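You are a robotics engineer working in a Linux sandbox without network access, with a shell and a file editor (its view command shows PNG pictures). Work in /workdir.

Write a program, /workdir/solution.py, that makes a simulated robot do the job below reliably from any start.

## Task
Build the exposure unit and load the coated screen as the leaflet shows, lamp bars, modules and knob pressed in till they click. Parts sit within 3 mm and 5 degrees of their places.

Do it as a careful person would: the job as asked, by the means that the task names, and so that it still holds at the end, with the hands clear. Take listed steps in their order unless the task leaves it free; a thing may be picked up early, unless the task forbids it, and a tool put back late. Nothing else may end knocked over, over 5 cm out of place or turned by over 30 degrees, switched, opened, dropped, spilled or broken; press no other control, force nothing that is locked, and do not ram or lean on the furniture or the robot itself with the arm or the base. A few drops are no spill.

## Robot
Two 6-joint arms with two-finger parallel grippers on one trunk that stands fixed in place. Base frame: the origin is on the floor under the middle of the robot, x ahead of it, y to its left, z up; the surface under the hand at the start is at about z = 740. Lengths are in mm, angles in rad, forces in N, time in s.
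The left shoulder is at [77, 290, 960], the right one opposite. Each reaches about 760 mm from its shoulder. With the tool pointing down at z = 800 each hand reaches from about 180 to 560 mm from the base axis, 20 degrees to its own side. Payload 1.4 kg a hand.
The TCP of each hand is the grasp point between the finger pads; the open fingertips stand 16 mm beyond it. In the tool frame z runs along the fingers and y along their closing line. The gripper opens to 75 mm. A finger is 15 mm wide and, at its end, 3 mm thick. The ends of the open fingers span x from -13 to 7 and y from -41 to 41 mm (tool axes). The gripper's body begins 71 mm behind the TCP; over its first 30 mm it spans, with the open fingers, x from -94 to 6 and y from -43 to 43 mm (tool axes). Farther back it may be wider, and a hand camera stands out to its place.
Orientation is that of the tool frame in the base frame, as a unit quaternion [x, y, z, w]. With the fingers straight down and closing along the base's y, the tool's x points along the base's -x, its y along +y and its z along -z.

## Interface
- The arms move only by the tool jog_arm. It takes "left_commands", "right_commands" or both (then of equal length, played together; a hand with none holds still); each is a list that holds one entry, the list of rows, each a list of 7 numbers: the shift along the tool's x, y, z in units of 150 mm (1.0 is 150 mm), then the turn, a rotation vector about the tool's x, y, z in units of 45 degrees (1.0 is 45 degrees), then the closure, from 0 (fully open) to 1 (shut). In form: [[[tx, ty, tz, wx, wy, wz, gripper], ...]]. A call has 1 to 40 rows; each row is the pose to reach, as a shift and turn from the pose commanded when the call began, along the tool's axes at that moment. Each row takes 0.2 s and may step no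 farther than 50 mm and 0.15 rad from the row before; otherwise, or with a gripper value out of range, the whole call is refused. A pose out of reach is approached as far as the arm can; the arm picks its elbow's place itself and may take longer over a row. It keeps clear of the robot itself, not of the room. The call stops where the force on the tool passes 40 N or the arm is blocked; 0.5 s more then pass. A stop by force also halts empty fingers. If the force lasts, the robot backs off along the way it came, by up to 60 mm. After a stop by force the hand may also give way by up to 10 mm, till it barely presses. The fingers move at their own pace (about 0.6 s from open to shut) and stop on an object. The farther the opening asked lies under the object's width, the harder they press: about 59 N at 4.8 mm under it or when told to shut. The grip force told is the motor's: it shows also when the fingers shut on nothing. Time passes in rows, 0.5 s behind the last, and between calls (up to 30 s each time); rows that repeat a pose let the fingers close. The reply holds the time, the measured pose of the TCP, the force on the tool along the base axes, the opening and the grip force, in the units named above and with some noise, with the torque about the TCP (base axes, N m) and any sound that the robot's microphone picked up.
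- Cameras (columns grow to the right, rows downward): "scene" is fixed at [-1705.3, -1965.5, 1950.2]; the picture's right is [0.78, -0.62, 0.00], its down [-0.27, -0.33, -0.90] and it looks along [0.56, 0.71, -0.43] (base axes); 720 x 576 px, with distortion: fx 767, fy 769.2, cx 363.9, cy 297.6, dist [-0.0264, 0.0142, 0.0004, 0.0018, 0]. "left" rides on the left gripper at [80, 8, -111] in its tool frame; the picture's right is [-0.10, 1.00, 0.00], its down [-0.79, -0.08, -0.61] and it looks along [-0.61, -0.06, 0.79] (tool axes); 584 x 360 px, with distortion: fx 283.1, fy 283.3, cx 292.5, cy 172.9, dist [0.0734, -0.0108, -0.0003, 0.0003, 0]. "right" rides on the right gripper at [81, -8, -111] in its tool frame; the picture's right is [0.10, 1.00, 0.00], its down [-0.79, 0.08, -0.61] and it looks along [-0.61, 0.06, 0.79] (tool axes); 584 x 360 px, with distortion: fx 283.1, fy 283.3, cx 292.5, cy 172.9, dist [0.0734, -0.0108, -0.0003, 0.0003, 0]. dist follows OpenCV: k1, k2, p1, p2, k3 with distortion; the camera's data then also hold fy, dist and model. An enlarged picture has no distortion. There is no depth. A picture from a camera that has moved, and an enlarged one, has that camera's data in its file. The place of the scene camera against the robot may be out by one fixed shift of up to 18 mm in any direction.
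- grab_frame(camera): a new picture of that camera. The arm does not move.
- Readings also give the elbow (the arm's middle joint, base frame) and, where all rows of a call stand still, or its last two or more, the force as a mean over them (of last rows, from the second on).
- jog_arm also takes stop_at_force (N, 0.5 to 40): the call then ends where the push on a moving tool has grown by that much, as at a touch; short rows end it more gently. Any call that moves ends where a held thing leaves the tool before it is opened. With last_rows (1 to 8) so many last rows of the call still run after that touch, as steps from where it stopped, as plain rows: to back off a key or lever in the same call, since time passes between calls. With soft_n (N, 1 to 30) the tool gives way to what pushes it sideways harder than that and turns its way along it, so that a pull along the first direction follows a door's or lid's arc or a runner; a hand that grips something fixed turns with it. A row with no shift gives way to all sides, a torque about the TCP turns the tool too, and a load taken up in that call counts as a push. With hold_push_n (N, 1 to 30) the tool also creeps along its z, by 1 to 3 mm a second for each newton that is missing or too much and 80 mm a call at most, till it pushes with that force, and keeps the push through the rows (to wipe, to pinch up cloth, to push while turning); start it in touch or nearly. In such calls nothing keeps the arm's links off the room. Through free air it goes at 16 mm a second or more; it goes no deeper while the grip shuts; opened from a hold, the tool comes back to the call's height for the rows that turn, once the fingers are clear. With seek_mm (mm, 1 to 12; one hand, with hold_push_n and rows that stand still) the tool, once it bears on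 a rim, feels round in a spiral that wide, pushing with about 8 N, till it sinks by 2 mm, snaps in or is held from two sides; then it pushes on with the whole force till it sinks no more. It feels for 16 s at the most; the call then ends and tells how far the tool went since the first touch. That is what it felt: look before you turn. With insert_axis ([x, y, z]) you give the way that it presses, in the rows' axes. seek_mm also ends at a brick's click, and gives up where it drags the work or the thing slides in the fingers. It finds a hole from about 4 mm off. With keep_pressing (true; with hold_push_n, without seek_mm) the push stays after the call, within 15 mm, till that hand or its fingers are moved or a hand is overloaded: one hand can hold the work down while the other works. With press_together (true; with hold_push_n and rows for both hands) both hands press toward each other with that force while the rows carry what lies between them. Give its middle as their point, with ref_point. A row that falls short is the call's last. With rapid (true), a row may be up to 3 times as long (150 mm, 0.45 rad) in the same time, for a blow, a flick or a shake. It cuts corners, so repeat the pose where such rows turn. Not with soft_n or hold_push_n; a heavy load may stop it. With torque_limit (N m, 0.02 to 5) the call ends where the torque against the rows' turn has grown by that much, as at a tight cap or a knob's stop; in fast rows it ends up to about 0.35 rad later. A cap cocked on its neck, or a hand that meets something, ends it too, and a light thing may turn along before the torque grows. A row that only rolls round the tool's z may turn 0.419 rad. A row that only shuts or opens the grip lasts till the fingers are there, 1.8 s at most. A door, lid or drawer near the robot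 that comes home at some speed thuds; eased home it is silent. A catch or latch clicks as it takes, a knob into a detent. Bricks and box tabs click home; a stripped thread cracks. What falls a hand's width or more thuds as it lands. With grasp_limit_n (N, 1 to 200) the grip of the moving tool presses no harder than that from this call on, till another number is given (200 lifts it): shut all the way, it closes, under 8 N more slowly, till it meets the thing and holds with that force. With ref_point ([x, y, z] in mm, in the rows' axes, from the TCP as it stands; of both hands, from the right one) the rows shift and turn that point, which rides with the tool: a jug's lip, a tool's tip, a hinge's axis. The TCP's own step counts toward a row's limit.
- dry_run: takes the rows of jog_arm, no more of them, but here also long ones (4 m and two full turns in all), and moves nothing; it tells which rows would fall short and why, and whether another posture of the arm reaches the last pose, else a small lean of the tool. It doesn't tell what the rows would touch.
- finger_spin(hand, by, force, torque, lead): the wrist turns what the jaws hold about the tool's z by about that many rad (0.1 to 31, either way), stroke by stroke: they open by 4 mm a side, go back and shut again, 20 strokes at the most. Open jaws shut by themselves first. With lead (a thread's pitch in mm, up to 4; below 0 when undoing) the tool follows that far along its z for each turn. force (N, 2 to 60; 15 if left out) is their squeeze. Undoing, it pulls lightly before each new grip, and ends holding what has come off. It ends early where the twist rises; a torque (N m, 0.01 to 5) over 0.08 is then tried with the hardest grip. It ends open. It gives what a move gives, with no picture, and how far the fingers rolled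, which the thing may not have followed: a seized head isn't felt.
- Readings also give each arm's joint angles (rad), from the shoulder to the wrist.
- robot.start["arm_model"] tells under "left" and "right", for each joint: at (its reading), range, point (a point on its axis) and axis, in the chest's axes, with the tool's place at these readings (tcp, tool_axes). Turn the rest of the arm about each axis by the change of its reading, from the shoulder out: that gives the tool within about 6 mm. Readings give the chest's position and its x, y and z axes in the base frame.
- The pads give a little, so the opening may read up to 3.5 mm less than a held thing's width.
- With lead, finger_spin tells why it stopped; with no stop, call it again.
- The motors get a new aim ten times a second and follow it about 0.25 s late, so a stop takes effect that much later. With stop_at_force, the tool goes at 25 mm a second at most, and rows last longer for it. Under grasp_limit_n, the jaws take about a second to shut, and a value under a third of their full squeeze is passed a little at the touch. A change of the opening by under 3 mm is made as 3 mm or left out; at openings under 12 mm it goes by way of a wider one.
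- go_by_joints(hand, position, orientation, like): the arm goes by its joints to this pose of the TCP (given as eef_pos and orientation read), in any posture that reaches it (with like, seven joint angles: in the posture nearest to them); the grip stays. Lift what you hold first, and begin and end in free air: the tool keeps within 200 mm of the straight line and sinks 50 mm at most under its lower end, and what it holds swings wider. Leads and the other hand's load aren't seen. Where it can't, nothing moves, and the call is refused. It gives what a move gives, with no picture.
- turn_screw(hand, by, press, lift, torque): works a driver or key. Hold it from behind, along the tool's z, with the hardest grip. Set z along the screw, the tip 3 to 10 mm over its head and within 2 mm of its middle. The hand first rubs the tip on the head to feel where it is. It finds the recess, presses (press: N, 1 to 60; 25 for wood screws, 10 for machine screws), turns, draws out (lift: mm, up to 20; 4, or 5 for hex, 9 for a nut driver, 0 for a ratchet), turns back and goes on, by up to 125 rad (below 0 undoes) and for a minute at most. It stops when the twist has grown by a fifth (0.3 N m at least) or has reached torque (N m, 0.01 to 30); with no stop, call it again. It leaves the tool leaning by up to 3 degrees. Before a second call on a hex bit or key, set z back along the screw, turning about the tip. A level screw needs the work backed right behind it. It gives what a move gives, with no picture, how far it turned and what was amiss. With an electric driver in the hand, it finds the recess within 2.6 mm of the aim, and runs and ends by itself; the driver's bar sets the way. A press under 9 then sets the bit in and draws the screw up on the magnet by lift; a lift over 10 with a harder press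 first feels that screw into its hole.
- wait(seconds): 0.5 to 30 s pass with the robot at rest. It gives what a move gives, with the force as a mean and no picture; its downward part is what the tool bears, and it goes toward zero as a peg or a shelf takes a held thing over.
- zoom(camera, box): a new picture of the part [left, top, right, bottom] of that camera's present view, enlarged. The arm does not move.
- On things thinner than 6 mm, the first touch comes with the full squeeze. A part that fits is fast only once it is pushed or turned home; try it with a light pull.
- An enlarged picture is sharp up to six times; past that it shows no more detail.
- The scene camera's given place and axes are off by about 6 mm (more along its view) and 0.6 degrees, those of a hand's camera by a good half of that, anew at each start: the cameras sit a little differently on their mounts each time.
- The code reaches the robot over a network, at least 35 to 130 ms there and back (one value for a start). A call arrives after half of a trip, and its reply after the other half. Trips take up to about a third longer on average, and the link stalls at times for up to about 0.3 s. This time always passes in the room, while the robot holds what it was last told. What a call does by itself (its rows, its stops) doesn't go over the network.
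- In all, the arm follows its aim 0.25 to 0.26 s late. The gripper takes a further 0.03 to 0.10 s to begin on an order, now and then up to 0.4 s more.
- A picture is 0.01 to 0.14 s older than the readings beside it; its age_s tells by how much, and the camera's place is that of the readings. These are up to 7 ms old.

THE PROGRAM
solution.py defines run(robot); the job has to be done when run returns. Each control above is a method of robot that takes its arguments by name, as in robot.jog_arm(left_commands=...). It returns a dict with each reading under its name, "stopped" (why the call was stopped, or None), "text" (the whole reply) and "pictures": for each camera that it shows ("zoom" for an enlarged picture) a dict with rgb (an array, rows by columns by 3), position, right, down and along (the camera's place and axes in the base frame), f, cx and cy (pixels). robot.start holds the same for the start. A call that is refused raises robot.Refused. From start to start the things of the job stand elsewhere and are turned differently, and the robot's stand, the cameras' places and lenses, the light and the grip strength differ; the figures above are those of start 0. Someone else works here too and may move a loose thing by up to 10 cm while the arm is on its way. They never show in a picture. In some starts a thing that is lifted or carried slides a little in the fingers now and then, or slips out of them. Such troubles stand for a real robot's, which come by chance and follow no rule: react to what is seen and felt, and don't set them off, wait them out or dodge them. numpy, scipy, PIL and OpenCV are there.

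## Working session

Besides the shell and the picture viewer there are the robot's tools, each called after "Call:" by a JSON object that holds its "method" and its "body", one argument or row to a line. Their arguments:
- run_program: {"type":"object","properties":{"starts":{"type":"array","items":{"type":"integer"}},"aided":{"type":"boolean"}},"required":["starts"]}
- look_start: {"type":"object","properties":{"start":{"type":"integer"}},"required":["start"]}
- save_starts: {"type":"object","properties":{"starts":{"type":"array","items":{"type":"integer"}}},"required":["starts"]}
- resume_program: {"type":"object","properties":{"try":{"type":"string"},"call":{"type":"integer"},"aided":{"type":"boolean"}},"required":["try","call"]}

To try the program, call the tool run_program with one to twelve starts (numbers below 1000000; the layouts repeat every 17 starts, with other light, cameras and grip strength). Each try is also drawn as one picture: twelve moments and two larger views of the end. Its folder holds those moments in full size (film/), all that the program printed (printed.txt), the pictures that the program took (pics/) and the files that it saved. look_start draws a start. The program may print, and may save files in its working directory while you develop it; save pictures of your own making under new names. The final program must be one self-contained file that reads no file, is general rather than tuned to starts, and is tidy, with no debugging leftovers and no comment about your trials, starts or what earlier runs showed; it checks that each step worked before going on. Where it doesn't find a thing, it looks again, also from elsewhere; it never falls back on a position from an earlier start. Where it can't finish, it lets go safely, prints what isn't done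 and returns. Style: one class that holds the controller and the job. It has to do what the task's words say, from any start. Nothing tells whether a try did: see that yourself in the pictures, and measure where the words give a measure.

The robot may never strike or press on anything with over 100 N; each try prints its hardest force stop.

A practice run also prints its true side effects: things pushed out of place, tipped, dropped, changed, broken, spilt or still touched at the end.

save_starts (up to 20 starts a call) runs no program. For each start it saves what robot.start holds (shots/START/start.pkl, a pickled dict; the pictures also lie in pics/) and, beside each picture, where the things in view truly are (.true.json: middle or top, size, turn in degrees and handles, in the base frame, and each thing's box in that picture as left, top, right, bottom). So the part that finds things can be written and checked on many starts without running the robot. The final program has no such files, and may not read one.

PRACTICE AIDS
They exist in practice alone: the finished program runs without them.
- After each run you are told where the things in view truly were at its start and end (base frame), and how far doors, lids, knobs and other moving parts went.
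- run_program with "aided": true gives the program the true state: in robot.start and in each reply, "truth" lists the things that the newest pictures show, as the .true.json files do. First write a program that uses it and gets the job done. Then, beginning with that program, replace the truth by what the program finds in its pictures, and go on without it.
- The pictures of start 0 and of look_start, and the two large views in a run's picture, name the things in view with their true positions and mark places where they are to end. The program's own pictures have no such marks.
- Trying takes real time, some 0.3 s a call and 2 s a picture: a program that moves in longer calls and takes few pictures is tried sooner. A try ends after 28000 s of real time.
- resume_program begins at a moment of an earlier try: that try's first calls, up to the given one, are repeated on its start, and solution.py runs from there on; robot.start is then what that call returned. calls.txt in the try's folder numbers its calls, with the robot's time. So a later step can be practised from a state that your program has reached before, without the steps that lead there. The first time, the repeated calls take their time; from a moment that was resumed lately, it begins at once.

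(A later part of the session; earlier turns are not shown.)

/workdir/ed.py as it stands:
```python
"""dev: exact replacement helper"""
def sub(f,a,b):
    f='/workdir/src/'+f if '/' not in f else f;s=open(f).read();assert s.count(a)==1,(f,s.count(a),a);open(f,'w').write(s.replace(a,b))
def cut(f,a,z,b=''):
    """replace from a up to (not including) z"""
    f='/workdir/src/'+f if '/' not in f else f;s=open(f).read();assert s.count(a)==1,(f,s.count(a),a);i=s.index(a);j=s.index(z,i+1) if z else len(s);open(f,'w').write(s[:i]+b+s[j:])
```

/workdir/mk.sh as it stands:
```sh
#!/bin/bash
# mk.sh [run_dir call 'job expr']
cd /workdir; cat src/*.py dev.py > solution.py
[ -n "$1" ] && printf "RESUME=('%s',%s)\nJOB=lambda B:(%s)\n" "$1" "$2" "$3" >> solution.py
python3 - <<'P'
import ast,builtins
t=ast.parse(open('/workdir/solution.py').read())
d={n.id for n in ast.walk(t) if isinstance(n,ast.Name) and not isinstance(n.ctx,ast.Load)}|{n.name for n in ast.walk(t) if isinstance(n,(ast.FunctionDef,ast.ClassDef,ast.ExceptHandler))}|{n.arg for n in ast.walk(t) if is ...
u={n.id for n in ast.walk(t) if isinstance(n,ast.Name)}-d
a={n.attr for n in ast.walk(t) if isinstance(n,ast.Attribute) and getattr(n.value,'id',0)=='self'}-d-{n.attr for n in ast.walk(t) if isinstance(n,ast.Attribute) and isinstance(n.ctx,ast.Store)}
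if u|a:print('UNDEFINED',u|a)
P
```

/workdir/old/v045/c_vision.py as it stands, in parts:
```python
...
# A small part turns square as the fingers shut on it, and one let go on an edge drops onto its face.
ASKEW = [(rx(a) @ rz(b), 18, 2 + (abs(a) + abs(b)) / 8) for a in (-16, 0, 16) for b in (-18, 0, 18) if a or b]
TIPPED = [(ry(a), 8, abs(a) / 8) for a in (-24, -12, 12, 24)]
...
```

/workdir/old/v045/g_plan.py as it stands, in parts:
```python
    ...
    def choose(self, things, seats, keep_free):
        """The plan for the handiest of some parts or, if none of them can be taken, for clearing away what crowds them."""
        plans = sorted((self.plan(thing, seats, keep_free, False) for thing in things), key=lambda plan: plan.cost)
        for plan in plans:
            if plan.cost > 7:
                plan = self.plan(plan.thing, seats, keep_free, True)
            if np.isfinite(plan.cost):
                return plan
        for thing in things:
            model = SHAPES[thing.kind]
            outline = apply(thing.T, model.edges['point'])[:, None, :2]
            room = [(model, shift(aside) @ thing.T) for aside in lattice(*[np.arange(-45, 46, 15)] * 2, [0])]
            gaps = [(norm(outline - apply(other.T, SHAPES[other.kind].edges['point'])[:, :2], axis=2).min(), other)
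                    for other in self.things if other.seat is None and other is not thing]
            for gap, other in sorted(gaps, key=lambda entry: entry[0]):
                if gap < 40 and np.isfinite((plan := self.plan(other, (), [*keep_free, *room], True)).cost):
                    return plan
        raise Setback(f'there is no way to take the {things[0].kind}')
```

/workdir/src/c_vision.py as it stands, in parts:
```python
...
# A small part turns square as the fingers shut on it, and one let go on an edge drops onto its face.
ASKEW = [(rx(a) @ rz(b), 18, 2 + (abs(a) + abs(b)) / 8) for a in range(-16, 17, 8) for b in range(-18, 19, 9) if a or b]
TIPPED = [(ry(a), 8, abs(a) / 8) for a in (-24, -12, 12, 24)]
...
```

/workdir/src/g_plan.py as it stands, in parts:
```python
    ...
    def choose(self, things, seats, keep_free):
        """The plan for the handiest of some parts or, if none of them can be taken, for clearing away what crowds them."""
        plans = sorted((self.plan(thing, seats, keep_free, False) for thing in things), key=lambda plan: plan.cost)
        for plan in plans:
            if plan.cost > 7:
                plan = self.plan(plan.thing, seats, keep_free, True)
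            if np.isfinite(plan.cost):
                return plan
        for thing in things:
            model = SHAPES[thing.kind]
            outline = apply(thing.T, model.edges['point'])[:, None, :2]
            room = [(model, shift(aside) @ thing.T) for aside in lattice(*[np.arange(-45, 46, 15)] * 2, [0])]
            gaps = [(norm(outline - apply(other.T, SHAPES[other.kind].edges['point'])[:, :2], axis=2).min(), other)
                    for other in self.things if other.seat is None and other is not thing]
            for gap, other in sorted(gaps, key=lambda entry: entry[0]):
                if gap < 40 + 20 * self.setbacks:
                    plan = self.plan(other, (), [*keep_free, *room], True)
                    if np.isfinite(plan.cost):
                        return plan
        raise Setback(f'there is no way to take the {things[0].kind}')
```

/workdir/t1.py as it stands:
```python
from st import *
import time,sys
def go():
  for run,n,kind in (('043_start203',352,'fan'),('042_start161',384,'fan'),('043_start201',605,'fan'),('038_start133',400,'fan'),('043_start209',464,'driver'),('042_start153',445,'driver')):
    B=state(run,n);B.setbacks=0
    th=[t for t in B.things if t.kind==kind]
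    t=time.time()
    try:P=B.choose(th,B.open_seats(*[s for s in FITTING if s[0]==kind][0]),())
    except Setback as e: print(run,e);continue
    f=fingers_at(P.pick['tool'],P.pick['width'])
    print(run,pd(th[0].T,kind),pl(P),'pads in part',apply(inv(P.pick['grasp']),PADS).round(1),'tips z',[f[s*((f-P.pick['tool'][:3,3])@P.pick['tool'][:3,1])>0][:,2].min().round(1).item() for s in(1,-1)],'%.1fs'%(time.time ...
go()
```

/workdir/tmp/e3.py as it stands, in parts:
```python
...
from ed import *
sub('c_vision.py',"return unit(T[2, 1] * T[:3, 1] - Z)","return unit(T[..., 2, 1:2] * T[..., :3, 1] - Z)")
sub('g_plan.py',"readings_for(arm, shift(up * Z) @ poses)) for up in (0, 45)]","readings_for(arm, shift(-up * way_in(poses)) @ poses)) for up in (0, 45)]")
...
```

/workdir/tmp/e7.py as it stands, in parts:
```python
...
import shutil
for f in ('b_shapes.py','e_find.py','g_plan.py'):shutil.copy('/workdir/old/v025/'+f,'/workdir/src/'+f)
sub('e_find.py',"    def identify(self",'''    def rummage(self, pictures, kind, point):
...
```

```bash
cd /workdir && python3 - <<'P'
from ed import *
sub('c_vision.py',"for a in (-16, 0, 16) for b in (-18, 0, 18) if a or b]","for a in range(-16, 17, 8) for b in range(-18, 19, 9) if a or b]")
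sub('g_plan.py',"""                if gap < 40 and np.isfinite((plan := self.plan(other, (), [*keep_free, *room], True)).cost):
                    return plan
""","""                if gap < 40 + 20 * self.setbacks:
                    plan = self.plan(other, (), [*keep_free, *room], True)
                    if np.isfinite(plan.cost):
                        return plan
""")
P
python3 t1.py; cat src/d_core.py; sed -n 110,213p src/f_move.py
```

```text
043_start203 [ 688 -420  755] y42 T10 fan 20.0 r@[ 679 -411  765] t36 ask12 m18 -> r@[ 376 -340  765] t45 ask0 m16 STAGE pads in part [-8.  0. 10.] tips z [753.1, 744.4] 2.0s
042_start161 [ 666 -372  759] y33 T0 fan 9.9 r@[ 664 -369  773] t22 ask3 m18 -> r@[411 -52 791] t22 ask0 m8  pads in part [-0.   0.  15.5] tips z [756.1, 758.5] 1.8s
043_start201 [ 693 -371  756] y66 T10 fan 17.4 r@[ 688 -369  766] t43 ask5 m18 -> r@[ 481 -372  767] t52 ask0 m16 STAGE pads in part [ 0.   0.  12.5] tips z [748.7, 752.6] 1.8s
038_start133 [ 693 -370  756] y65 T10 fan 33.3 r@[ 689 -367  772] t44 ask0 m18 -> r@[ 441 -245  773] t52 ask0 m16 STAGE pads in part [ 0.   0.  18.5] tips z [756.9, 756.3] 1.8s
043_start209 [ 671 -145  763] y9 T19 driver 13.0 r@[ 654 -148  772] t34 ask3 m16 -> r@[353 -54 768] t52 ask0 m16 STAGE pads in part [-12.   0.  13.] tips z [756.7, 755.1] 1.3s
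042_start153 [ 642 -381  760] y31 T16 driver 10.1 r@[ 641 -379  771] t21 ask3 m18 -> r@[ 343 -322  774] t37 ask0 m16 STAGE pads in part [ 0.   0.  17.5] tips z [753.1, 756.3] 1.2s
class Setback(Exception):
    """A step did not work as meant."""


class Failure(Exception):
    """A step did not work however often it was tried."""


class ExposureUnitBuilder:
    """Controller and job."""

    def __init__(self, robot):
        self.robot = robot
        self.arms = {}
        start = robot.start
        for hand in HANDS:
            self.arms[hand] = Record(name=hand, links=read_links(start['arm_model'][hand], start['chest position']),
                                     error=ERROR_MEAN.copy(), calibrated=False, astray=False, held=None, grasp=None,
                                     source=None, point=PADS, wall=720)
        self.chance = np.random.default_rng(0)
        self.clicked = False
        self.setbacks = 0
        self.loading = False
        self.case = None
        self.unchecked = None
        self.things = []
        self.fixtures = []
        self.take_readings(start)
        for hand, arm in self.arms.items():
            camera = start['pictures'][hand]
            axes = Rotation.from_matrix(np.array([camera['right'], camera['down'], camera['along']]).T).as_matrix()
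            self.rebase(arm)
            arm.mount = arm.eye = inv(arm.command) @ pose(axes, camera['position'])
            arm.opening = arm.width
            arm.lens = Record(size=np.array(np.shape(camera['rgb'])[1::-1]), focal=camera['f'],
                              centre=np.array([camera['cx'], camera['cy']]))

    # ------------------------------------------------------------ readings and pictures

    def call(self, control, **arguments):
        try:
            reply = getattr(self.robot, control)(**arguments)
        except self.robot.Refused as refusal:
            raise Setback(f'{control} was refused: {refusal}') from refusal
        for sound in re.findall(r'\b(click|snap|pop)', reply['text']):
            self.clicked = sound != 'pop'
        return reply

    def take_readings(self, reply):
        for hand, arm in self.arms.items():
            arm.angles = list(reply[hand + '_joint angles'])
            arm.q = (np.array(arm.angles)[arm.links.used] - arm.links.zero) * arm.links.signs
            arm.width = reply[hand + '_width']

    @staticmethod
    def rebase(arm):
        """Takes the measured pose as the commanded one, as the robot does at the start and after a stop."""
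        arm.command, arm.aim, arm.trim, arm.push = forward(arm.links, arm.q), arm.q, np.zeros(6), np.zeros(3)

    def snap(self, arm, point=None, radius=0):
        """A picture of the whole view, or enlarged on a ball round a point."""
        middle = half = arm.lens.size / 2
        if point is not None:
            seen = apply(inv(camera_pose(arm, arm.q, arm.error)), point)
            half = half * np.clip(arm.lens.focal * radius * norm(seen) / max(seen[2], 30) ** 2 / half[1], .2, 1)
            middle = np.clip(project(arm.lens, seen), half, arm.lens.size - half)
        reply = self.call('zoom', camera=arm.name, box=np.r_[middle - half, middle + half].round().astype(int).tolist())
        return self.develop(arm, reply['pictures']['zoom'])

    def develop(self, arm, data):
        """A picture with its camera's true pose and a mask over the hand."""
        rgb = np.asarray(data['rgb'])
        picture = Record(arm=arm, rgb=rgb, image=cv2.GaussianBlur(rgb.astype(np.float32), (0, 0), .8),
                         focal=data['f'], centre=np.array([data['cx'], data['cy']]) - .5, width=arm.width, q=arm.q)
        return self.register(picture)

    @staticmethod
    def register(picture):
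        arm = picture.arm
        picture.T = camera_pose(arm, picture.q, arm.error)
        picture.frame = np.ones(picture.image.shape[:2], np.uint8)
        picture.frame[4:-4, 4:-4] = 0
        picture.frame[max(0, int(picture.centre[1] + .3 * picture.focal)):] = 1
        picture.mask = picture.frame.copy()
        for s in (-1, 1):
            for half in FINGER_HALVES:
                corners = apply(inv(arm.eye), (half + picture.width / 2 * Y) * [1, s, 1])
                cover(picture.mask, picture, corners, 1.3 if arm.calibrated else 7)
        return picture

    # ------------------------------------------------------------ calibration

    def sight_case(self, picture, guess=None, doubt=8):
        """Fits the case to one picture, anywhere or within doubt degrees of a guess; notes it in the picture."""
        if guess is None:
            turns, region = pose(rz(np.arange(0, 360, 5))), np.array([[250, -250], [720, 450]])
        else:
            turns = pose(rz(heading(guess[:3, 0]) + np.arange(-doubt, doubt + 1, 4)))
            region = guess[:2, 3] + (64 + 2 * doubt) * np.array([[-1], [1]])
        seated = [thing for thing in self.things if thing.seat is not None]
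        model, (x, _, z) = (SHAPES['pane'], LOADING[0][1][0]) if self.loading else (shape(*case_body()), np.zeros(3))
        lowered = Record(**{**vars(picture), 'T': shift(-z * Z) @ picture.T})
        prior = stiffness(30, 30, 3, .7, .7, 10) if seated else stiffness(30, 30, 30, 6, 6, 10)

        def trial(T, *coarse):
            hiders = [(SHAPES[thing.kind], inv(T @ thing.seat) @ picture.T) for thing in seated]
            found = fit([(picture, hiders, inv(picture.T))], SHAPES['unit' if self.loading else 'case'], T, prior,
                        (*coarse, 3, 2, 1.2, .7, .4), levelled(T, TABLE))
            return [found] * bool(found.score > (.62 if seated else .75) and found.share > (.12 if seated else .28))

        fits = trial(guess, 5) if seated and guess is not None else []
        for _, T in scan(lowered, picture.mask, model, turns, region, 6)[:3]:
            if seated or not fits:
                fits += trial(levelled(T @ shift(-x * X), TABLE), 10, 7, 5)
        # The frames of the load lie so close together that a fit may take one for the other.
        for _ in range(2 * bool(self.loading and fits)):
            T = levelled(max(fits, key=lambda found: found.merit).T, TABLE)
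            fits += [found for move in lattice([-11, 0, 11], [-11, 0, 11], [0]) for found in trial(T @ shift(move))]
        best = max(fits, key=lambda found: found.merit, default=None)
        picture.sighting = best and Record(T=inv(picture.T) @ best.T, information=best.information)
        return best and best.T

    def solve_arms(self, pictures):
        """Finds the errors of both arms that make all sightings agree on one case, flat on the table."""
        groups, centre, count = [], SHAPES['case'].centre, len(ERROR_MEAN)
        noise = np.linalg.inv(stiffness(.6, .6, .4, .07, .07, .12))
        for arm in self.arms.values():
            own = [picture for picture in pictures if picture.arm is arm and picture.sighting]
            if own:
                spread = np.linalg.inv([picture.sighting.information for picture in own]) + noise
                groups.append((arm, np.array([picture.q for picture in own]),
                               np.array([picture.sighting.T for picture in own]),
                               np.linalg.inv(np.linalg.cholesky(spread))))
                rough = own[-1].T @ own[-1].sighting.T

        def misfit(x):
            case, terms = pose(rz(x[2]), (x[0], x[1], TABLE)), [x[3:]]
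            for (arm, q, seen, weight), error in zip(groups, x[3:].reshape(-1, count)):
                T = camera_pose(arm, q, ERROR_MEAN + ERROR_SPREAD * error) @ seen
                off = np.c_[apply(T, centre) - apply(case, centre), rotvec(T[:, :3, :3] @ case[:3, :3].T)]
                off = (weight @ off[..., None])[..., 0]
                terms.append((off / (1 + (off ** 2).sum(1, keepdims=True) / 30) ** .35).ravel())
            return np.concatenate(terms)

        x = least_squares(misfit, np.r_[rough[:2, 3], heading(rough[:3, 0]), np.zeros(count * len(groups))]).x
        for group, error in zip(groups, x[3:].reshape(-1, count)):
            group[0].error = ERROR_MEAN + ERROR_SPREAD * error
        self.case = Record(kind='case', T=pose(rz(x[2]), (x[0], x[1], TABLE)), seat=None)
        for picture in pictures:
            self.register(picture)

    def solve_eye(self, arm, pictures):
        """Finds the camera's place on the hand from the outline of the open fingers."""
        views = [(Record(**{**vars(picture), 'mask': picture.frame}), [], inv(arm.mount))
                 for picture in pictures if picture.arm is arm and picture.width > 72]
        model, prior = open_fingers(), stiffness(4, 3, 5, .3, .3, .3)
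        fits = [fit(views, model, shift(guess), prior, (4, 3, 2, 1, .6, .4), np.eye(4))
                for guess in ((0, 0, 0), (-6, 0, 8), (6, 0, -8), (0, 5, 0), (0, -5, 0))]
        best = max(fits, key=lambda found: found.merit)
        if best.score < .6:
            raise Setback(f'the {arm.name} camera does not show its fingers clearly')
        arm.eye, arm.calibrated = inv(best.T) @ arm.mount, True

                           *(np.where(away < ends, 99, headroom(heights, points))
                             for ends, heights in ((3, obstacles.near), (6, obstacles.wide), (12, obstacles.far))),
                           np.where(away < 35, 99, points[..., 2].min(1) - TABLE - 62)], axis=0)
            routes.append(((np.minimum(away, 22) - room).max(), stops))
            if routes[-1][0] <= 0:
                break
        stops = min(routes, key=lambda route: route[0])[1]
        path = [*np.vstack([self.sweep(arm, a, b, 25 if arm.held else 40) for a, b in zip(stops, stops[1:])]), goal]
        self.play(arm, path, trim=np.zeros(6))
        if arm.astray and not arm.held:
            arm.astray = False
            self.take_readings(self.call('go_by_joints', hand=arm.name, position=arm.command[:3, 3].tolist(), like=arm.angles,
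                                         orientation=Rotation.from_matrix(arm.command[:3, :3]).as_quat().tolist()))

    def approach(self, arm, T):
        self.travel(arm, readings_for(arm, shift(10 * Z) @ T))
        self.settle(arm, T)

    @staticmethod
    def polar(arm, bearing, reach, height, lean=0):
        """Joint angles for the fingers pointing down, at a bearing toward the arm's own side."""
        swing = rz(bearing * SIDE[arm.name])
        return joints(arm.links, pose(swing @ ry(-lean) @ DOWN, np.r_[arm.links.base[:2], height] + reach * swing @ X))

    def park(self, arm):
        goal = self.polar(arm, 35, 250, 960)
        if np.abs(goal - arm.aim).max() > .05:
            self.travel(arm, goal)

    def call_up(self, arm):
        """Gives an arm the bench to itself."""
        for other in self.arms.values():
            if other is not arm:
                self.park(other)

    def set_opening(self, arm, opening, rows=3):
        self.play(arm, [arm.aim] * (rows + 1), np.r_[np.linspace(arm.width, opening, rows + 1)[1:], opening])

    # ------------------------------------------------------------ first look round

    def lookouts(self, arm, point):
        """Safe postures from which the camera has a point in its free field."""
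        q = self.chance.uniform([-1.2, -.4, -.8, -.55, -.45, -1.7], [1.2, 1, 1, .15, .45, 1.7], (40000, 6))
        q[:, 3] -= q[:, 1] + q[:, 2]
        q = np.vstack([arm.aim, q[self.leeway(arm, q) > .08]])
        T = tool_pose(arm, q)
        camera = T @ arm.eye
        seen = apply(inv(camera), point)
        ray, slope = unit(camera[:, :3, 3] - point), seen[:, :2] / np.maximum(seen[:, 2:], 1)
        good = np.flatnonzero((T[:, 2, 3] > 850) & (T[:, 2, 3] < 1000) & (ray[:, 2] > .5) & (np.abs(slope[:, 0]) < .7)
                              & (np.abs(slope[:, 1] + .28) < .16))
        heights = self.obstacles().far
        good = good[np.minimum(self.clearance(arm, T[good], heights), headroom(heights, fingers_at(T[good], 75))) > 35]
        return Record(q=q[good], ray=ray[good], slope=slope[good], distance=norm(seen[good], axis=1))

    def sweep_bench(self, arm):
        """Wide pictures of the arm's half of the bench, then of the case from postures that differ widely."""
        pictures, case = [], None
        arm.opening = 0
        for bearing, reach in ((20, 235), (-10, 235), (-42, 250), (-35, 390), (-8, 390), (18, 390)):
            bearing, lean = (bearing, reach / 30 - 8) + self.chance.uniform(-3, 3, 2) * self.setbacks
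            goal = self.polar(arm, bearing, reach, 1000 - reach / 6, lean)
            self.play(arm, [*self.sweep(arm, arm.aim, goal), goal])
            pictures.append(self.snap(arm))
        for picture in pictures[::-1] * 2:
            if not getattr(picture, 'sighting', None):
                found = self.sight_case(picture, case)
                case = case if found is None else found
        return pictures

    def calibrate(self, arm):
        point = apply(self.case.T, SHAPES['case'].centre)
        posts = self.lookouts(arm, point)
        worth = (np.abs(posts.slope[:, 0]) < .3) * (posts.distance > 240) * posts.ray[:, 2] / posts.distance
        chosen = [worth.argmax()]
        for _ in range(6):
            apart = norm((posts.q[:, None] - posts.q[chosen]) * [1.5, 1, 1, 1, 1.3, .6], axis=2).min(1)
            chosen.append((apart * worth).argmax())
        pictures, arm.opening = [], 75
        for q in sorted(posts.q[chosen], key=lambda q: q[5]):
            self.travel(arm, q)
            pictures.append(self.snap(arm, point, 140))
            self.sight_case(pictures[-1], self.case.T)
        self.solve_eye(arm, pictures)
        return pictures

    def survey(self):
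        for arm in self.arms.values():
            self.play(arm, self.sweep(arm, arm.aim, self.polar(arm, 35, 250, 960)))
        wide, close = [], []
        for arm in self.arms.values():
            wide += self.sweep_bench(arm)
            self.play(arm, self.sweep(arm, arm.aim, self.polar(arm, 35, 250, 960)))
        if not any(picture.sighting for picture in wide):
            raise Setback('the case is not in view')
        self.solve_arms(wide)
        self.find_fixtures(wide)
        for arm in self.arms.values():
            self.call_up(arm)
            close += self.calibrate(arm)
        self.solve_arms(wide + close)
        self.find_fixtures(wide)
        return wide
```

```bash
cd /workdir && ./mk.sh; cp -r src old/v046; cat src/*.py > solution.py; python3 -c "import solution"; sed -n 1,60p solution.py; grep -n -i -E "debug|trial run|start [0-9]|earlier|TODO|open\(" solution.py; awk 'length>135' solution.py | wc -l
```

```text
"""Builds the exposure unit and loads the coated screen.

The hand cameras find the parts by matching edge models. Each arm is calibrated against the case, every part is
measured again in the fingers and steered to its place by sight, and each step is checked before the next.
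Lengths are in mm; a pose is a 4 x 4 matrix; a part's origin is the middle of its underside.
"""
import re
from types import SimpleNamespace as Record

import cv2
import numpy as np
from numpy.lib.stride_tricks import sliding_window_view
from numpy.linalg import norm
from scipy.optimize import least_squares
from scipy.spatial import ConvexHull
from scipy.spatial.transform import Rotation

HANDS = ('left', 'right')
SIDE = {'left': 1, 'right': -1}
TABLE = 740.0
MAT = 9.0
DEG = np.pi / 180
X, Y, Z = np.eye(3)
DOWN = np.diag([-1.0, 1.0, -1.0])


# ---------------------------------------------------------------- poses

def unit(v):
    return v / (norm(v, axis=-1, keepdims=True) + 1e-12)


def turn(axis, angle):
    """Rotation matrices about coordinate axis 0, 1 or 2."""
    angle = np.asarray(angle, float)
    i, j = (axis + 1) % 3, (axis + 2) % 3
    R = np.zeros(angle.shape + (3, 3))
    R[..., axis, axis] = 1
    R[..., i, i] = R[..., j, j] = np.cos(angle)
    R[..., j, i] = np.sin(angle)
    R[..., i, j] = -R[..., j, i]
    return R


def rx(degrees):
    return turn(0, np.radians(degrees))


def ry(degrees):
    return turn(1, np.radians(degrees))


def rz(degrees):
    return turn(2, np.radians(degrees))


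def rotation(vector):
    return cv2.Rodrigues(np.array(vector, float))[0]


2
```

Call:
{"method": "run_program", "body": {
  "starts": [300,301,302,303,304,305,306,307,308,309,310,311]
}}

```text
start 300: the program ran to its end; ended at 1726 s after 1050 calls; force stops 0; side effects: none; picture: runs/046_start300/film.png
truly, at the start (base frame, mm): exposure unit case middle [567.0, 105.0, 759.0], turned -88.0 degrees; corner post middle [453.0, 320.0, 780.0], turned -74.0 degrees; corner post middle [393.0, 269.0, 771.0], turned -54.0 degrees; corner post middle [334.0, 417.0, 780.0], turned 66.0 degrees; corner post middle [338.0, 372.0, 780.0], turned 92.0 degrees; framed glass pane middle [602.0, 517.0, 755.0], turned 44.0 degrees; coated screen middle [378.0, 533.0, 758.0], turned 97.0 degrees; pressure pad middle [605.0, -144.0, 780.0], turned -87.0 degrees; ring weight middle [575.0, -330.0, 759.0], turned 76.0 degrees; lamp bar middle [520.0, -149.0, 757.0], turned -87.0 degrees; lamp bar middle [340.0, -58.0, 754.0], turned -90.0 degrees; lamp bar middle [432.0, -154.0, 757.0], turned -87.0 degrees; lamp bar middle [388.0, -157.0, 757.0], turned -87.0 degrees; lamp driver middle [328.0, -321.0, 764.0], turned -167.0 degrees; switch module middle [468.0, -330.0, 760.0], turned 58.0 degrees; timer knob middle [390.0, -334.0, 758.0], turned -34.0 degrees
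truly, at the end (base frame, mm): exposure unit case middle [544.0, 106.0, 759.0], turned -87.0 degrees; corner post middle [618.0, 65.0, 783.0], turned -143.0 degrees; corner post middle [476.0, 56.0, 783.0], turned 26.0 degrees; corner post middle [607.0, 237.0, 783.0], turned 37.0 degrees; corner post middle [465.0, 228.0, 783.0], turned 96.0 degrees; framed glass pane middle [543.0, 146.0, 813.0], turned -87.0 degrees; coated screen middle [542.0, 147.0, 819.0], turned -86.0 degrees; pressure pad middle [542.0, 146.0, 843.0], turned -86.0 degrees; ring weight middle [541.0, 146.0, 845.0], turned 157.0 degrees; lamp bar middle [595.0, 149.0, 760.0], turned 93.0 degrees; lamp bar middle [487.0, 143.0, 760.0], turned -86.0 degrees; lamp bar middle [523.0, 145.0, 760.0], turned -87.0 degrees; lamp bar middle [559.0, 147.0, 760.0], turned -87.0 degrees; lamp driver middle [618.0, 10.0, 781.0], turned -86.0 degrees; cooling fan middle [562.0, 7.0, 775.0], turned 94.0 degrees; switch module middle [487.0, 20.0, 778.0], turned 94.0 degrees
Trying again, as the bar is no longer where it was.
The unit is built and the screen is loaded.

start 301: the program ran to its end; ended at 1346 s after 839 calls; force stops 0; side effects: none; picture: runs/046_start301/film.png
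truly, at the start (base frame, mm): exposure unit case middle [356.0, -1.0, 759.0], turned -100.0 degrees; corner post middle [266.0, 345.0, 771.0], turned -157.0 degrees; corner post middle [421.0, 192.0, 780.0], turned 3.0 degrees; corner post middle [262.0, 278.0, 771.0], turned -123.0 degrees; corner post middle [326.0, 208.0, 780.0], turned -120.0 degrees; framed glass pane middle [548.0, 351.0, 755.0], turned 62.0 degrees; coated screen middle [355.0, 330.0, 758.0], turned -90.0 degrees; pressure pad middle [570.0, -240.0, 780.0], turned -90.0 degrees; ring weight middle [571.0, -409.0, 760.0], turned -159.0 degrees; lamp bar middle [314.0, -287.0, 757.0], turned -92.0 degrees; lamp bar middle [441.0, -240.0, 757.0], turned -90.0 degrees; lamp bar middle [397.0, -240.0, 757.0], turned -90.0 degrees; lamp bar middle [353.0, -240.0, 757.0], turned -90.0 degrees; lamp driver middle [417.0, -434.0, 761.0], turned -44.0 degrees; cooling fan middle [390.0, -354.0, 758.0], turned 90.0 degrees; switch module middle [286.0, -388.0, 760.0], turned 5.0 degrees
truly, at the end (base frame, mm): exposure unit case middle [356.0, -1.0, 759.0], turned -100.0 degrees; corner post middle [278.0, -34.0, 783.0], turned 141.0 degrees; corner post middle [308.0, 136.0, 783.0], turned 124.0 degrees; corner post middle [418.0, -59.0, 783.0], turned -147.0 degrees; corner post middle [448.0, 111.0, 783.0], turned 11.0 degrees; framed glass pane middle [363.0, 39.0, 813.0], turned -100.0 degrees; coated screen middle [363.0, 38.0, 819.0], turned -99.0 degrees; pressure pad middle [361.0, 37.0, 843.0], turned 80.0 degrees; ring weight middle [361.0, 38.0, 845.0], turned -102.0 degrees; lamp bar middle [345.0, 41.0, 760.0], turned -100.0 degrees; lamp bar middle [381.0, 35.0, 760.0], turned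 -100.0 degrees; lamp bar middle [310.0, 48.0, 760.0], turned -100.0 degrees; lamp bar middle [416.0, 29.0, 760.0], turned -100.0 degrees; lamp driver middle [406.0, -111.0, 781.0], turned 80.0 degrees; cooling fan middle [350.0, -102.0, 775.0], turned -10.0 degrees; switch module middle [281.0, -71.0, 778.0], turned -10.0 degrees
Trying again, as the right arm was stopped (stopped in row 3 (right hand): the held thing left the tool; the commanded pose is now the measured one).
The unit is built and the screen is loaded.

start 302: the program ran to its end; ended at 1608 s after 1009 calls; force stops 0; side effects: none; picture: runs/046_start302/film.png
truly, at the start (base frame, mm): exposure unit case middle [425.0, 42.0, 759.0], turned 20.0 degrees; corner post middle [345.0, 178.0, 748.0], turned -4.0 degrees; corner post middle [593.0, 216.0, 780.0], turned -119.0 degrees; corner post middle [493.0, 210.0, 780.0], turned -88.0 degrees; corner post middle [393.0, 322.0, 780.0], turned -15.0 degrees; framed glass pane middle [584.0, 410.0, 755.0], turned -141.0 degrees; coated screen middle [352.0, 463.0, 758.0], turned 179.0 degrees; pressure pad middle [626.0, -263.0, 779.0], turned 175.0 degrees; ring weight middle [610.0, -378.0, 758.0], turned 168.0 degrees; lamp bar middle [528.0, -236.0, 757.0], turned -83.0 degrees; lamp bar middle [437.0, -201.0, 757.0], turned -96.0 degrees; lamp bar middle [393.0, -196.0, 757.0], turned -96.0 degrees; lamp bar middle [414.0, -320.0, 757.0], turned -178.0 degrees; lamp driver middle [306.0, -316.0, 764.0], turned -115.0 degrees; cooling fan middle [403.0, -373.0, 758.0], turned 167.0 degrees; switch module middle [339.0, -401.0, 752.0], turned -16.0 degrees
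truly, at the end (base frame, mm): exposure unit case middle [425.0, 42.0, 759.0], turned 20.0 degrees; corner post middle [494.0, -9.0, 783.0], turned -28.0 degrees; corner post middle [444.0, 124.0, 783.0], turned -141.0 degrees; corner post middle [332.0, -69.0, 783.0], turned 51.0 degrees; corner post middle [283.0, 65.0, 783.0], turned 89.0 degrees; framed glass pane middle [388.0, 28.0, 813.0], turned -159.0 degrees; coated screen middle [388.0, 29.0, 819.0], turned -159.0 degrees; pressure pad middle [388.0, 28.0, 843.0], turned -159.0 degrees; ring weight middle [388.0, 28.0, 845.0], turned 35.0 degrees; lamp bar middle [407.0, -23.0, 760.0], turned 20.0 degrees; lamp bar middle [369.0, 78.0, 760.0], turned -160.0 degrees; lamp bar middle [382.0, 45.0, 760.0], turned -160.0 degrees; lamp bar middle [394.0, 11.0, 760.0], turned -160.0 degrees; lamp driver middle [496.0, 140.0, 781.0], turned -160.0 degrees; cooling fan middle [515.0, 87.0, 775.0], turned 20.0 degrees; switch module middle [524.0, 12.0, 778.0], turned -69.0 degrees
Trying again, as something is in the way to the switch.
Trying again, as the screen does not sit in its place.
Trying again, as the screen does not sit in its place.
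Trying again, as there is no way to take the weight.
The unit is built and the screen is loaded.

start 303: the program ran to its end; ended at 1696 s after 990 calls; force stops 0; side effects: none; picture: runs/046_start303/film.png
truly, at the start (base frame, mm): exposure unit case middle [500.0, 0.0, 759.0], turned -90.0 degrees; corner post middle [588.0, 147.0, 770.0], turned -169.0 degrees; corner post middle [690.0, 251.0, 771.0], turned 101.0 degrees; corner post middle [356.0, 274.0, 780.0], turned -17.0 degrees; corner post middle [475.0, 147.0, 771.0], turned 147.0 degrees; framed glass pane middle [635.0, 374.0, 755.0], turned 10.0 degrees; coated screen middle [397.0, 406.0, 758.0], turned 6.0 degrees; pressure pad middle [620.0, -240.0, 780.0], turned -90.0 degrees; ring weight middle [620.0, -370.0, 760.0], turned -90.0 degrees; lamp bar middle [359.0, -225.0, 757.0], turned -85.0 degrees; lamp bar middle [490.0, -203.0, 757.0], turned -148.0 degrees; lamp bar middle [521.0, -418.0, 757.0], turned -177.0 degrees; lamp bar middle [403.0, -240.0, 757.0], turned -90.0 degrees; lamp driver middle [537.0, -354.0, 764.0], turned 133.0 degrees; cooling fan middle [689.0, -377.0, 755.0], turned -115.0 degrees; switch module middle [422.0, -351.0, 760.0], turned 145.0 degrees
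truly, at the end (base frame, mm): exposure unit case middle [476.0, 8.0, 759.0], turned -90.0 degrees; corner post middle [547.0, -38.0, 783.0], turned -143.0 degrees; corner post middle [404.0, 133.0, 783.0], turned 55.0 degrees; corner post middle [546.0, 134.0, 783.0], turned -110.0 degrees; framed glass pane middle [476.0, 48.0, 813.0], turned -90.0 degrees; coated screen middle [476.0, 48.0, 819.0], turned -90.0 degrees; pressure pad middle [476.0, 47.0, 843.0], turned 90.0 degrees; ring weight middle [476.0, 47.0, 845.0], turned -44.0 degrees; lamp driver middle [544.0, -92.0, 781.0], turned 90.0 degrees; cooling fan middle [488.0, -92.0, 775.0], turned 90.0 degrees; red peg middle [370.0, -500.0, 748.0], turned -20.0 degrees; red peg middle [370.0, -578.0, 748.0], turned 10.0 degrees; red peg middle [370.0, -656.0, 748.0], turned -8.0 degrees; parts board middle [500.0, 295.0, 750.0], turned -90.0 degrees; parts board middle [500.0, -295.0, 744.0], turned -90.0 degrees; red peg middle [370.0, -734.0, 748.0], turned 22.0 degrees
The unit is built and the screen is loaded.

start 304: the program ran to its end; ended at 1628 s after 1034 calls; force stops 0; side effects: none; picture: runs/046_start304/film.png
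truly, at the start (base frame, mm): exposure unit case middle [488.0, 47.0, 759.0], turned 90.0 degrees; corner post middle [319.0, 213.0, 771.0], turned 151.0 degrees; corner post middle [525.0, 238.0, 780.0], turned -114.0 degrees; corner post middle [491.0, 288.0, 780.0], turned -56.0 degrees; corner post middle [425.0, 294.0, 780.0], turned -31.0 degrees; framed glass pane middle [582.0, 428.0, 755.0], turned 132.0 degrees; coated screen middle [353.0, 408.0, 758.0], turned -94.0 degrees; pressure pad middle [567.0, -191.0, 780.0], turned -87.0 degrees; ring weight middle [637.0, -306.0, 758.0], turned -31.0 degrees; lamp bar middle [482.0, -195.0, 757.0], turned -87.0 degrees; lamp bar middle [420.0, -220.0, 757.0], turned 54.0 degrees; lamp bar middle [301.0, -139.0, 757.0], turned 110.0 degrees; lamp bar middle [350.0, -201.0, 757.0], turned -87.0 degrees; lamp driver middle [508.0, -297.0, 764.0], turned 22.0 degrees; cooling fan middle [388.0, -308.0, 758.0], turned -168.0 degrees; switch module middle [293.0, -321.0, 760.0], turned -96.0 degrees
truly, at the end (base frame, mm): exposure unit case middle [466.0, 44.0, 759.0], turned 91.0 degrees; corner post middle [395.0, 90.0, 783.0], turned 45.0 degrees; corner post middle [396.0, -82.0, 783.0], turned 176.0 degrees; corner post middle [536.0, 91.0, 783.0], turned -55.0 degrees; framed glass pane middle [467.0, 4.0, 813.0], turned 91.0 degrees; coated screen middle [467.0, 4.0, 819.0], turned 91.0 degrees; pressure pad middle [467.0, 4.0, 843.0], turned 91.0 degrees; ring weight middle [466.0, 4.0, 845.0], turned -98.0 degrees; lamp bar middle [449.0, 4.0, 760.0], turned -89.0 degrees; lamp bar middle [413.0, 4.0, 760.0], turned 91.0 degrees; lamp bar middle [521.0, 5.0, 760.0], turned -89.0 degrees; lamp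 bar middle [485.0, 4.0, 760.0], turned -89.0 degrees; lamp driver middle [397.0, 143.0, 781.0], turned 90.0 degrees; cooling fan middle [453.0, 144.0, 775.0], turned 91.0 degrees; switch module middle [527.0, 127.0, 778.0], turned 1.0 degrees; timer knob middle [527.0, 167.0, 776.0], turned -47.0 degrees
Trying again, as the bar is no longer where it was.
Trying again, as the screen does not sit in its place.
The unit is built and the screen is loaded.

start 305: the program ran to its end; ended at 1524 s after 953 calls; force stops 0; side effects: none; picture: runs/046_start305/film.png
truly, at the start (base frame, mm): exposure unit case middle [542.0, 5.0, 759.0], turned -86.0 degrees; corner post middle [500.0, 268.0, 780.0], turned 70.0 degrees; corner post middle [419.0, 209.0, 780.0], turned -71.0 degrees; corner post middle [488.0, 229.0, 780.0], turned -56.0 degrees; corner post middle [542.0, 285.0, 780.0], turned 87.0 degrees; framed glass pane middle [615.0, 401.0, 755.0], turned -11.0 degrees; coated screen middle [398.0, 394.0, 758.0], turned 166.0 degrees; pressure pad middle [605.0, -235.0, 780.0], turned -89.0 degrees; ring weight middle [449.0, -384.0, 760.0], turned -53.0 degrees; lamp bar middle [520.0, -237.0, 757.0], turned -89.0 degrees; lamp bar middle [476.0, -238.0, 757.0], turned -89.0 degrees; lamp bar middle [432.0, -238.0, 757.0], turned -89.0 degrees; lamp bar middle [333.0, -210.0, 757.0], turned -130.0 degrees; lamp driver middle [561.0, -345.0, 764.0], turned 44.0 degrees; cooling fan middle [684.0, -422.0, 753.0], turned -49.0 degrees; switch module middle [579.0, -439.0, 752.0], turned 169.0 degrees
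truly, at the end (base frame, mm): exposure unit case middle [514.0, 5.0, 759.0], turned -86.0 degrees; corner post middle [447.0, -46.0, 783.0], turned -2.0 degrees; corner post middle [575.0, 136.0, 783.0], turned -51.0 degrees; corner post middle [589.0, -35.0, 783.0], turned -52.0 degrees; corner post middle [434.0, 125.0, 783.0], turned -3.0 degrees; framed glass pane middle [512.0, 46.0, 813.0], turned -86.0 degrees; coated screen middle [513.0, 45.0, 819.0], turned 94.0 degrees; pressure pad middle [512.0, 45.0, 843.0], turned 94.0 degrees; ring weight middle [512.0, 45.0, 845.0], turned -138.0 degrees; lamp bar middle [529.0, 47.0, 760.0], turned -86.0 degrees; lamp bar middle [458.0, 41.0, 760.0], turned -86.0 degrees; lamp bar middle [565.0, 49.0, 760.0], turned -85.0 degrees; lamp bar middle [494.0, 44.0, 760.0], turned -86.0 degrees; lamp driver middle [590.0, -89.0, 781.0], turned 95.0 degrees; cooling fan middle [534.0, -93.0, 775.0], turned -175.0 degrees; switch module middle [459.0, -81.0, 778.0], turned 4.0 degrees
Trying again, as the left arm was stopped (stopped in row 4 (left hand): the held thing left the tool; the commanded pose is now the measured one).
The unit is built and the screen is loaded.

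start 306: the program ran to its end; ended at 2146 s after 1394 calls; force stops 0; side effects: none; picture: runs/046_start306/film.png
truly, at the start (base frame, mm): exposure unit case middle [464.0, 43.0, 759.0], turned -92.0 degrees; corner post middle [509.0, 194.0, 767.0], turned 175.0 degrees; corner post middle [381.0, 253.0, 780.0], turned -90.0 degrees; corner post middle [298.0, 181.0, 748.0], turned -171.0 degrees; corner post middle [290.0, 234.0, 780.0], turned -90.0 degrees; framed glass pane middle [592.0, 409.0, 755.0], turned -39.0 degrees; coated screen middle [349.0, 394.0, 758.0], turned -135.0 degrees; pressure pad middle [570.0, -190.0, 780.0], turned -90.0 degrees; ring weight middle [418.0, -314.0, 760.0], turned -16.0 degrees; lamp bar middle [485.0, -190.0, 757.0], turned -90.0 degrees; lamp bar middle [441.0, -190.0, 757.0], turned -90.0 degrees; lamp bar middle [397.0, -190.0, 757.0], turned -90.0 degrees; lamp bar middle [302.0, -247.0, 757.0], turned 179.0 degrees; lamp driver middle [637.0, -384.0, 758.0], turned -149.0 degrees; cooling fan middle [266.0, -359.0, 756.0], turned -161.0 degrees; switch module middle [520.0, -347.0, 760.0], turned -56.0 degrees
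truly, at the end (base frame, mm): exposure unit case middle [435.0, 47.0, 759.0], turned -86.0 degrees; corner post middle [356.0, 169.0, 783.0], turned 106.0 degrees; corner post middle [509.0, 6.0, 783.0], turned -46.0 degrees; corner post middle [367.0, -3.0, 783.0], turned 160.0 degrees; framed glass pane middle [431.0, 88.0, 813.0], turned -86.0 degrees; coated screen middle [431.0, 89.0, 819.0], turned 94.0 degrees; pressure pad middle [431.0, 89.0, 843.0], turned -85.0 degrees; ring weight middle [430.0, 89.0, 845.0], turned 28.0 degrees; lamp bar middle [487.0, 91.0, 760.0], turned -86.0 degrees; lamp bar middle [451.0, 88.0, 760.0], turned -86.0 degrees; lamp bar middle [415.0, 86.0, 760.0], turned -86.0 degrees; lamp bar middle [379.0, 84.0, 760.0], turned -86.0 degrees; lamp driver middle [510.0, -48.0, 781.0], turned -86.0 degrees; cooling fan middle [454.0, -52.0, 775.0], turned -85.0 degrees; switch module middle [379.0, -39.0, 778.0], turned 4.0 degrees; timer knob middle [381.0, -79.0, 776.0], turned -32.0 degrees
Trying again, as the knob does not go in.
The unit is built and the screen is loaded.

start 307: the program ran to its end; ended at 1801 s after 1172 calls; force stops 0; side effects: none; picture: runs/046_start307/film.png
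truly, at the start (base frame, mm): exposure unit case middle [533.0, 40.0, 759.0], turned -92.0 degrees; corner post middle [368.0, 211.0, 771.0], turned -28.0 degrees; corner post middle [290.0, 237.0, 780.0], turned -17.0 degrees; corner post middle [482.0, 241.0, 780.0], turned 17.0 degrees; corner post middle [415.0, 195.0, 748.0], turned 6.0 degrees; framed glass pane middle [552.0, 382.0, 755.0], turned 7.0 degrees; coated screen middle [363.0, 396.0, 758.0], turned -84.0 degrees; pressure pad middle [570.0, -190.0, 780.0], turned -90.0 degrees; ring weight middle [624.0, -380.0, 757.0], turned -143.0 degrees; lamp bar middle [485.0, -190.0, 757.0], turned -90.0 degrees; lamp bar middle [319.0, -135.0, 757.0], turned -32.0 degrees; lamp bar middle [369.0, -311.0, 757.0], turned 180.0 degrees; lamp bar middle [422.0, -398.0, 747.0], turned -10.0 degrees; lamp driver middle [498.0, -306.0, 764.0], turned 47.0 degrees; cooling fan middle [343.0, -261.0, 758.0], turned -174.0 degrees; switch module middle [445.0, -191.0, 760.0], turned -173.0 degrees
truly, at the end (base frame, mm): exposure unit case middle [507.0, 39.0, 759.0], turned -92.0 degrees; corner post middle [582.0, 162.0, 783.0], turned -35.0 degrees; corner post middle [435.0, -5.0, 783.0], turned -105.0 degrees; corner post middle [440.0, 167.0, 783.0], turned 77.0 degrees; corner post middle [577.0, -10.0, 783.0], turned -39.0 degrees; framed glass pane middle [509.0, 80.0, 813.0], turned -92.0 degrees; coated screen middle [509.0, 78.0, 819.0], turned 89.0 degrees; pressure pad middle [509.0, 79.0, 843.0], turned -91.0 degrees; ring weight middle [509.0, 78.0, 845.0], turned -132.0 degrees; lamp bar middle [526.0, 78.0, 760.0], turned -92.0 degrees; lamp bar middle [454.0, 81.0, 760.0], turned 88.0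 degrees; lamp bar middle [490.0, 79.0, 760.0], turned -92.0 degrees; lamp driver middle [572.0, -63.0, 781.0], turned 88.0 degrees; cooling fan middle [516.0, -62.0, 775.0], turned 88.0 degrees; switch module middle [442.0, -41.0, 778.0], turned -92.0 degrees; timer knob middle [441.0, -81.0, 776.0], turned 53.0 degrees
Trying again, as the left arm was stopped (out of reach).
Trying again, as the left arm was stopped (stopped in row 4 (left hand): the arm was blocked; the commanded pose is now the measured one).
The unit is built and the screen is loaded.

start 308: the program ran to its end; ended at 1682 s after 1062 calls; force stops 0; side effects: none; picture: runs/046_start308/film.png
truly, at the start (base frame, mm): exposure unit case middle [490.0, 104.0, 759.0], turned -89.0 degrees; corner post middle [311.0, 461.0, 771.0], turned 98.0 degrees; corner post middle [453.0, 388.0, 780.0], turned -59.0 degrees; corner post middle [343.0, 234.0, 748.0], turned 0.0 degrees; corner post middle [499.0, 310.0, 780.0], turned -92.0 degrees; framed glass pane middle [626.0, 487.0, 755.0], turned 155.0 degrees; coated screen middle [419.0, 506.0, 758.0], turned 90.0 degrees; pressure pad middle [610.0, -150.0, 780.0], turned -84.0 degrees; ring weight middle [687.0, -323.0, 758.0], turned -16.0 degrees; lamp bar middle [526.0, -159.0, 757.0], turned -84.0 degrees; lamp bar middle [482.0, -163.0, 757.0], turned -84.0 degrees; lamp bar middle [335.0, -79.0, 754.0], turned -60.0 degrees; lamp bar middle [356.0, -218.0, 757.0], turned -8.0 degrees; lamp driver middle [554.0, -324.0, 764.0], turned -25.0 degrees; cooling fan middle [474.0, -294.0, 758.0], turned -84.0 degrees; switch module middle [376.0, -327.0, 760.0], turned -176.0 degrees
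truly, at the end (base frame, mm): exposure unit case middle [461.0, 101.0, 759.0], turned -89.0 degrees; corner post middle [529.0, 228.0, 783.0], turned 13.0 degrees; corner post middle [390.0, 54.0, 783.0], turned 99.0 degrees; corner post middle [532.0, 56.0, 783.0], turned 125.0 degrees; corner post middle [387.0, 226.0, 783.0], turned 98.0 degrees; framed glass pane middle [460.0, 140.0, 813.0], turned 91.0 degrees; coated screen middle [460.0, 142.0, 819.0], turned -89.0 degrees; pressure pad middle [460.0, 142.0, 843.0], turned 91.0 degrees; ring weight middle [460.0, 142.0, 845.0], turned 124.0 degrees; lamp bar middle [442.0, 141.0, 760.0], turned -89.0 degrees; lamp bar middle [478.0, 141.0, 760.0], turned 91.0 degrees; lamp bar middle [514.0, 142.0, 760.0], turned -89.0 degrees; lamp bar middle [406.0, 140.0, 760.0], turned 91.0 degrees; lamp driver middle [530.0, 2.0, 781.0], turned 91.0 degrees; cooling fan middle [474.0, 1.0, 775.0], turned 1.0 degrees; switch module middle [400.0, 18.0, 778.0], turned 91.0 degrees
The unit is built and the screen is loaded.

start 309: the program ran to its end; ended at 1515 s after 936 calls; force stops 0; side effects: none; picture: runs/046_start309/film.png
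truly, at the start (base frame, mm): exposure unit case middle [482.0, 48.0, 759.0], turned -94.0 degrees; corner post middle [387.0, 280.0, 780.0], turned 60.0 degrees; corner post middle [436.0, 266.0, 780.0], turned -89.0 degrees; corner post middle [314.0, 384.0, 771.0], turned -28.0 degrees; corner post middle [316.0, 233.0, 771.0], turned 72.0 degrees; framed glass pane middle [587.0, 412.0, 755.0], turned -79.0 degrees; coated screen middle [408.0, 393.0, 758.0], turned -89.0 degrees; pressure pad middle [623.0, -194.0, 780.0], turned -89.0 degrees; ring weight middle [658.0, -320.0, 760.0], turned -12.0 degrees; lamp bar middle [538.0, -196.0, 757.0], turned -89.0 degrees; lamp bar middle [338.0, -146.0, 757.0], turned 103.0 degrees; lamp bar middle [450.0, -198.0, 757.0], turned -89.0 degrees; lamp bar middle [406.0, -198.0, 757.0], turned -89.0 degrees; lamp driver middle [337.0, -379.0, 764.0], turned -176.0 degrees; cooling fan middle [481.0, -293.0, 758.0], turned -179.0 degrees; switch module middle [554.0, -330.0, 760.0], turned -94.0 degrees
truly, at the end (base frame, mm): exposure unit case middle [458.0, 53.0, 759.0], turned -93.0 degrees; corner post middle [526.0, 3.0, 783.0], turned 27.0 degrees; corner post middle [385.0, 12.0, 783.0], turned 46.0 degrees; corner post middle [394.0, 183.0, 783.0], turned -148.0 degrees; corner post middle [536.0, 175.0, 783.0], turned 88.0 degrees; framed glass pane middle [461.0, 93.0, 813.0], turned -93.0 degrees; coated screen middle [460.0, 93.0, 819.0], turned 87.0 degrees; pressure pad middle [460.0, 94.0, 843.0], turned 87.0 degrees; ring weight middle [460.0, 94.0, 845.0], turned 42.0 degrees; lamp bar middle [406.0, 96.0, 760.0], turned -93.0 degrees; lamp bar middle [478.0, 92.0, 760.0], turned 87.0 degrees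; lamp bar middle [442.0, 94.0, 760.0], turned -93.0 degrees; lamp bar middle [514.0, 90.0, 760.0], turned -93.0 degrees; lamp driver middle [520.0, -50.0, 781.0], turned -93.0 degrees; cooling fan middle [464.0, -47.0, 775.0], turned -3.0 degrees; switch module middle [391.0, -25.0, 778.0], turned -3.0 degrees
Trying again, as the right arm was stopped (stopped in row 1 (right hand): the held thing left the tool; the commanded pose is now the measured one).
The unit is built and the screen is loaded.

start 310: the program ran to its end; ended at 1628 s after 1099 calls; force stops 0; side effects: none; picture: runs/046_start310/film.png
truly, at the start (base frame, mm): exposure unit case middle [450.0, 50.0, 759.0], turned -90.0 degrees; corner post middle [486.0, 290.0, 780.0], turned -39.0 degrees; corner post middle [302.0, 214.0, 771.0], turned 21.0 degrees; corner post middle [558.0, 318.0, 780.0], turned 60.0 degrees; corner post middle [393.0, 247.0, 780.0], turned -155.0 degrees; framed glass pane middle [570.0, 450.0, 755.0], turned 83.0 degrees; coated screen middle [333.0, 453.0, 758.0], turned 101.0 degrees; pressure pad middle [577.0, -174.0, 780.0], turned 83.0 degrees; ring weight middle [533.0, -330.0, 760.0], turned 11.0 degrees; lamp bar middle [479.0, -192.0, 757.0], turned -90.0 degrees; lamp bar middle [435.0, -192.0, 757.0], turned -90.0 degrees; lamp bar middle [391.0, -193.0, 757.0], turned -90.0 degrees; lamp bar middle [310.0, -154.0, 757.0], turned -180.0 degrees; lamp driver middle [311.0, -382.0, 762.0], turned -49.0 degrees; cooling fan middle [430.0, -385.0, 755.0], turned 68.0 degrees; switch module middle [368.0, -286.0, 760.0], turned 35.0 degrees
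truly, at the end (base frame, mm): exposure unit case middle [422.0, 55.0, 759.0], turned -89.0 degrees; corner post middle [348.0, 180.0, 783.0], turned -16.0 degrees; corner post middle [351.0, 8.0, 783.0], turned -89.0 degrees; corner post middle [493.0, 10.0, 783.0], turned 150.0 degrees; framed glass pane middle [422.0, 96.0, 813.0], turned 91.0 degrees; coated screen middle [420.0, 95.0, 819.0], turned -89.0 degrees; pressure pad middle [420.0, 96.0, 843.0], turned 91.0 degrees; ring weight middle [420.0, 96.0, 845.0], turned 52.0 degrees; lamp bar middle [403.0, 94.0, 760.0], turned -89.0 degrees; lamp bar middle [439.0, 95.0, 760.0], turned -89.0 degrees; lamp bar middle [475.0, 96.0, 760.0], turned -89.0 degrees; lamp bar middle [367.0, 94.0, 760.0], turned -89.0 degrees; lamp driver middle [491.0, -44.0, 781.0], turned 92.0 degrees; cooling fan middle [435.0, -45.0, 775.0], turned -179.0 degrees; switch module middle [361.0, -28.0, 778.0], turned 2.0 degrees; timer knob middle [362.0, -68.0, 776.0], turned -121.0 degrees
Trying again, as the screen does not go in.
The unit is built and the screen is loaded.

start 311: the program ran to its end; ended at 2123 s after 1348 calls; force stops 0; side effects: none; picture: runs/046_start311/film.png
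truly, at the start (base frame, mm): exposure unit case middle [530.0, 210.0, 759.0], turned -89.0 degrees; corner post middle [546.0, 413.0, 780.0], turned -19.0 degrees; corner post middle [670.0, 360.0, 771.0], turned 53.0 degrees; corner post middle [385.0, 362.0, 771.0], turned -106.0 degrees; corner post middle [454.0, 469.0, 780.0], turned 171.0 degrees; framed glass pane middle [650.0, 562.0, 755.0], turned -172.0 degrees; coated screen middle [377.0, 588.0, 758.0], turned -109.0 degrees; pressure pad middle [617.0, -39.0, 780.0], turned -92.0 degrees; ring weight middle [644.0, -224.0, 759.0], turned 135.0 degrees; lamp bar middle [297.0, -177.0, 747.0], turned -88.0 degrees; lamp bar middle [513.0, -14.0, 757.0], turned 62.0 degrees; lamp bar middle [444.0, -31.0, 757.0], turned -92.0 degrees; lamp bar middle [340.0, -10.0, 757.0], turned -144.0 degrees; lamp driver middle [674.0, -151.0, 763.0], turned 8.0 degrees; cooling fan middle [407.0, -218.0, 756.0], turned -78.0 degrees; switch module middle [560.0, -160.0, 760.0], turned -21.0 degrees
truly, at the end (base frame, mm): exposure unit case middle [504.0, 211.0, 759.0], turned -88.0 degrees; corner post middle [430.0, 335.0, 783.0], turned 171.0 degrees; corner post middle [577.0, 167.0, 783.0], turned -9.0 degrees; corner post middle [435.0, 163.0, 783.0], turned 83.0 degrees; corner post middle [572.0, 339.0, 783.0], turned -166.0 degrees; framed glass pane middle [504.0, 252.0, 813.0], turned -88.0 degrees; coated screen middle [503.0, 252.0, 819.0], turned 92.0 degrees; pressure pad middle [502.0, 250.0, 843.0], turned 92.0 degrees; ring weight middle [502.0, 250.0, 845.0], turned 131.0 degrees; lamp bar middle [557.0, 252.0, 760.0], turned -88.0 degrees; lamp bar middle [485.0, 250.0, 760.0], turned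 -88.0 degrees; lamp bar middle [449.0, 249.0, 760.0], turned -89.0 degrees; lamp driver middle [575.0, 113.0, 781.0], turned -88.0 degrees; cooling fan middle [519.0, 111.0, 775.0], turned -179.0 degrees; switch module middle [445.0, 127.0, 778.0], turned 92.0 degrees; timer knob middle [446.0, 87.0, 776.0], turned -131.0 degrees
Trying again, as the bar is no longer where it was.
Trying again, as the left arm was stopped (stopped in row 1 (left hand): the arm was blocked; the commanded pose is now the measured one).
Trying again, as the pane does not go in.
The unit is built and the screen is loaded.
```

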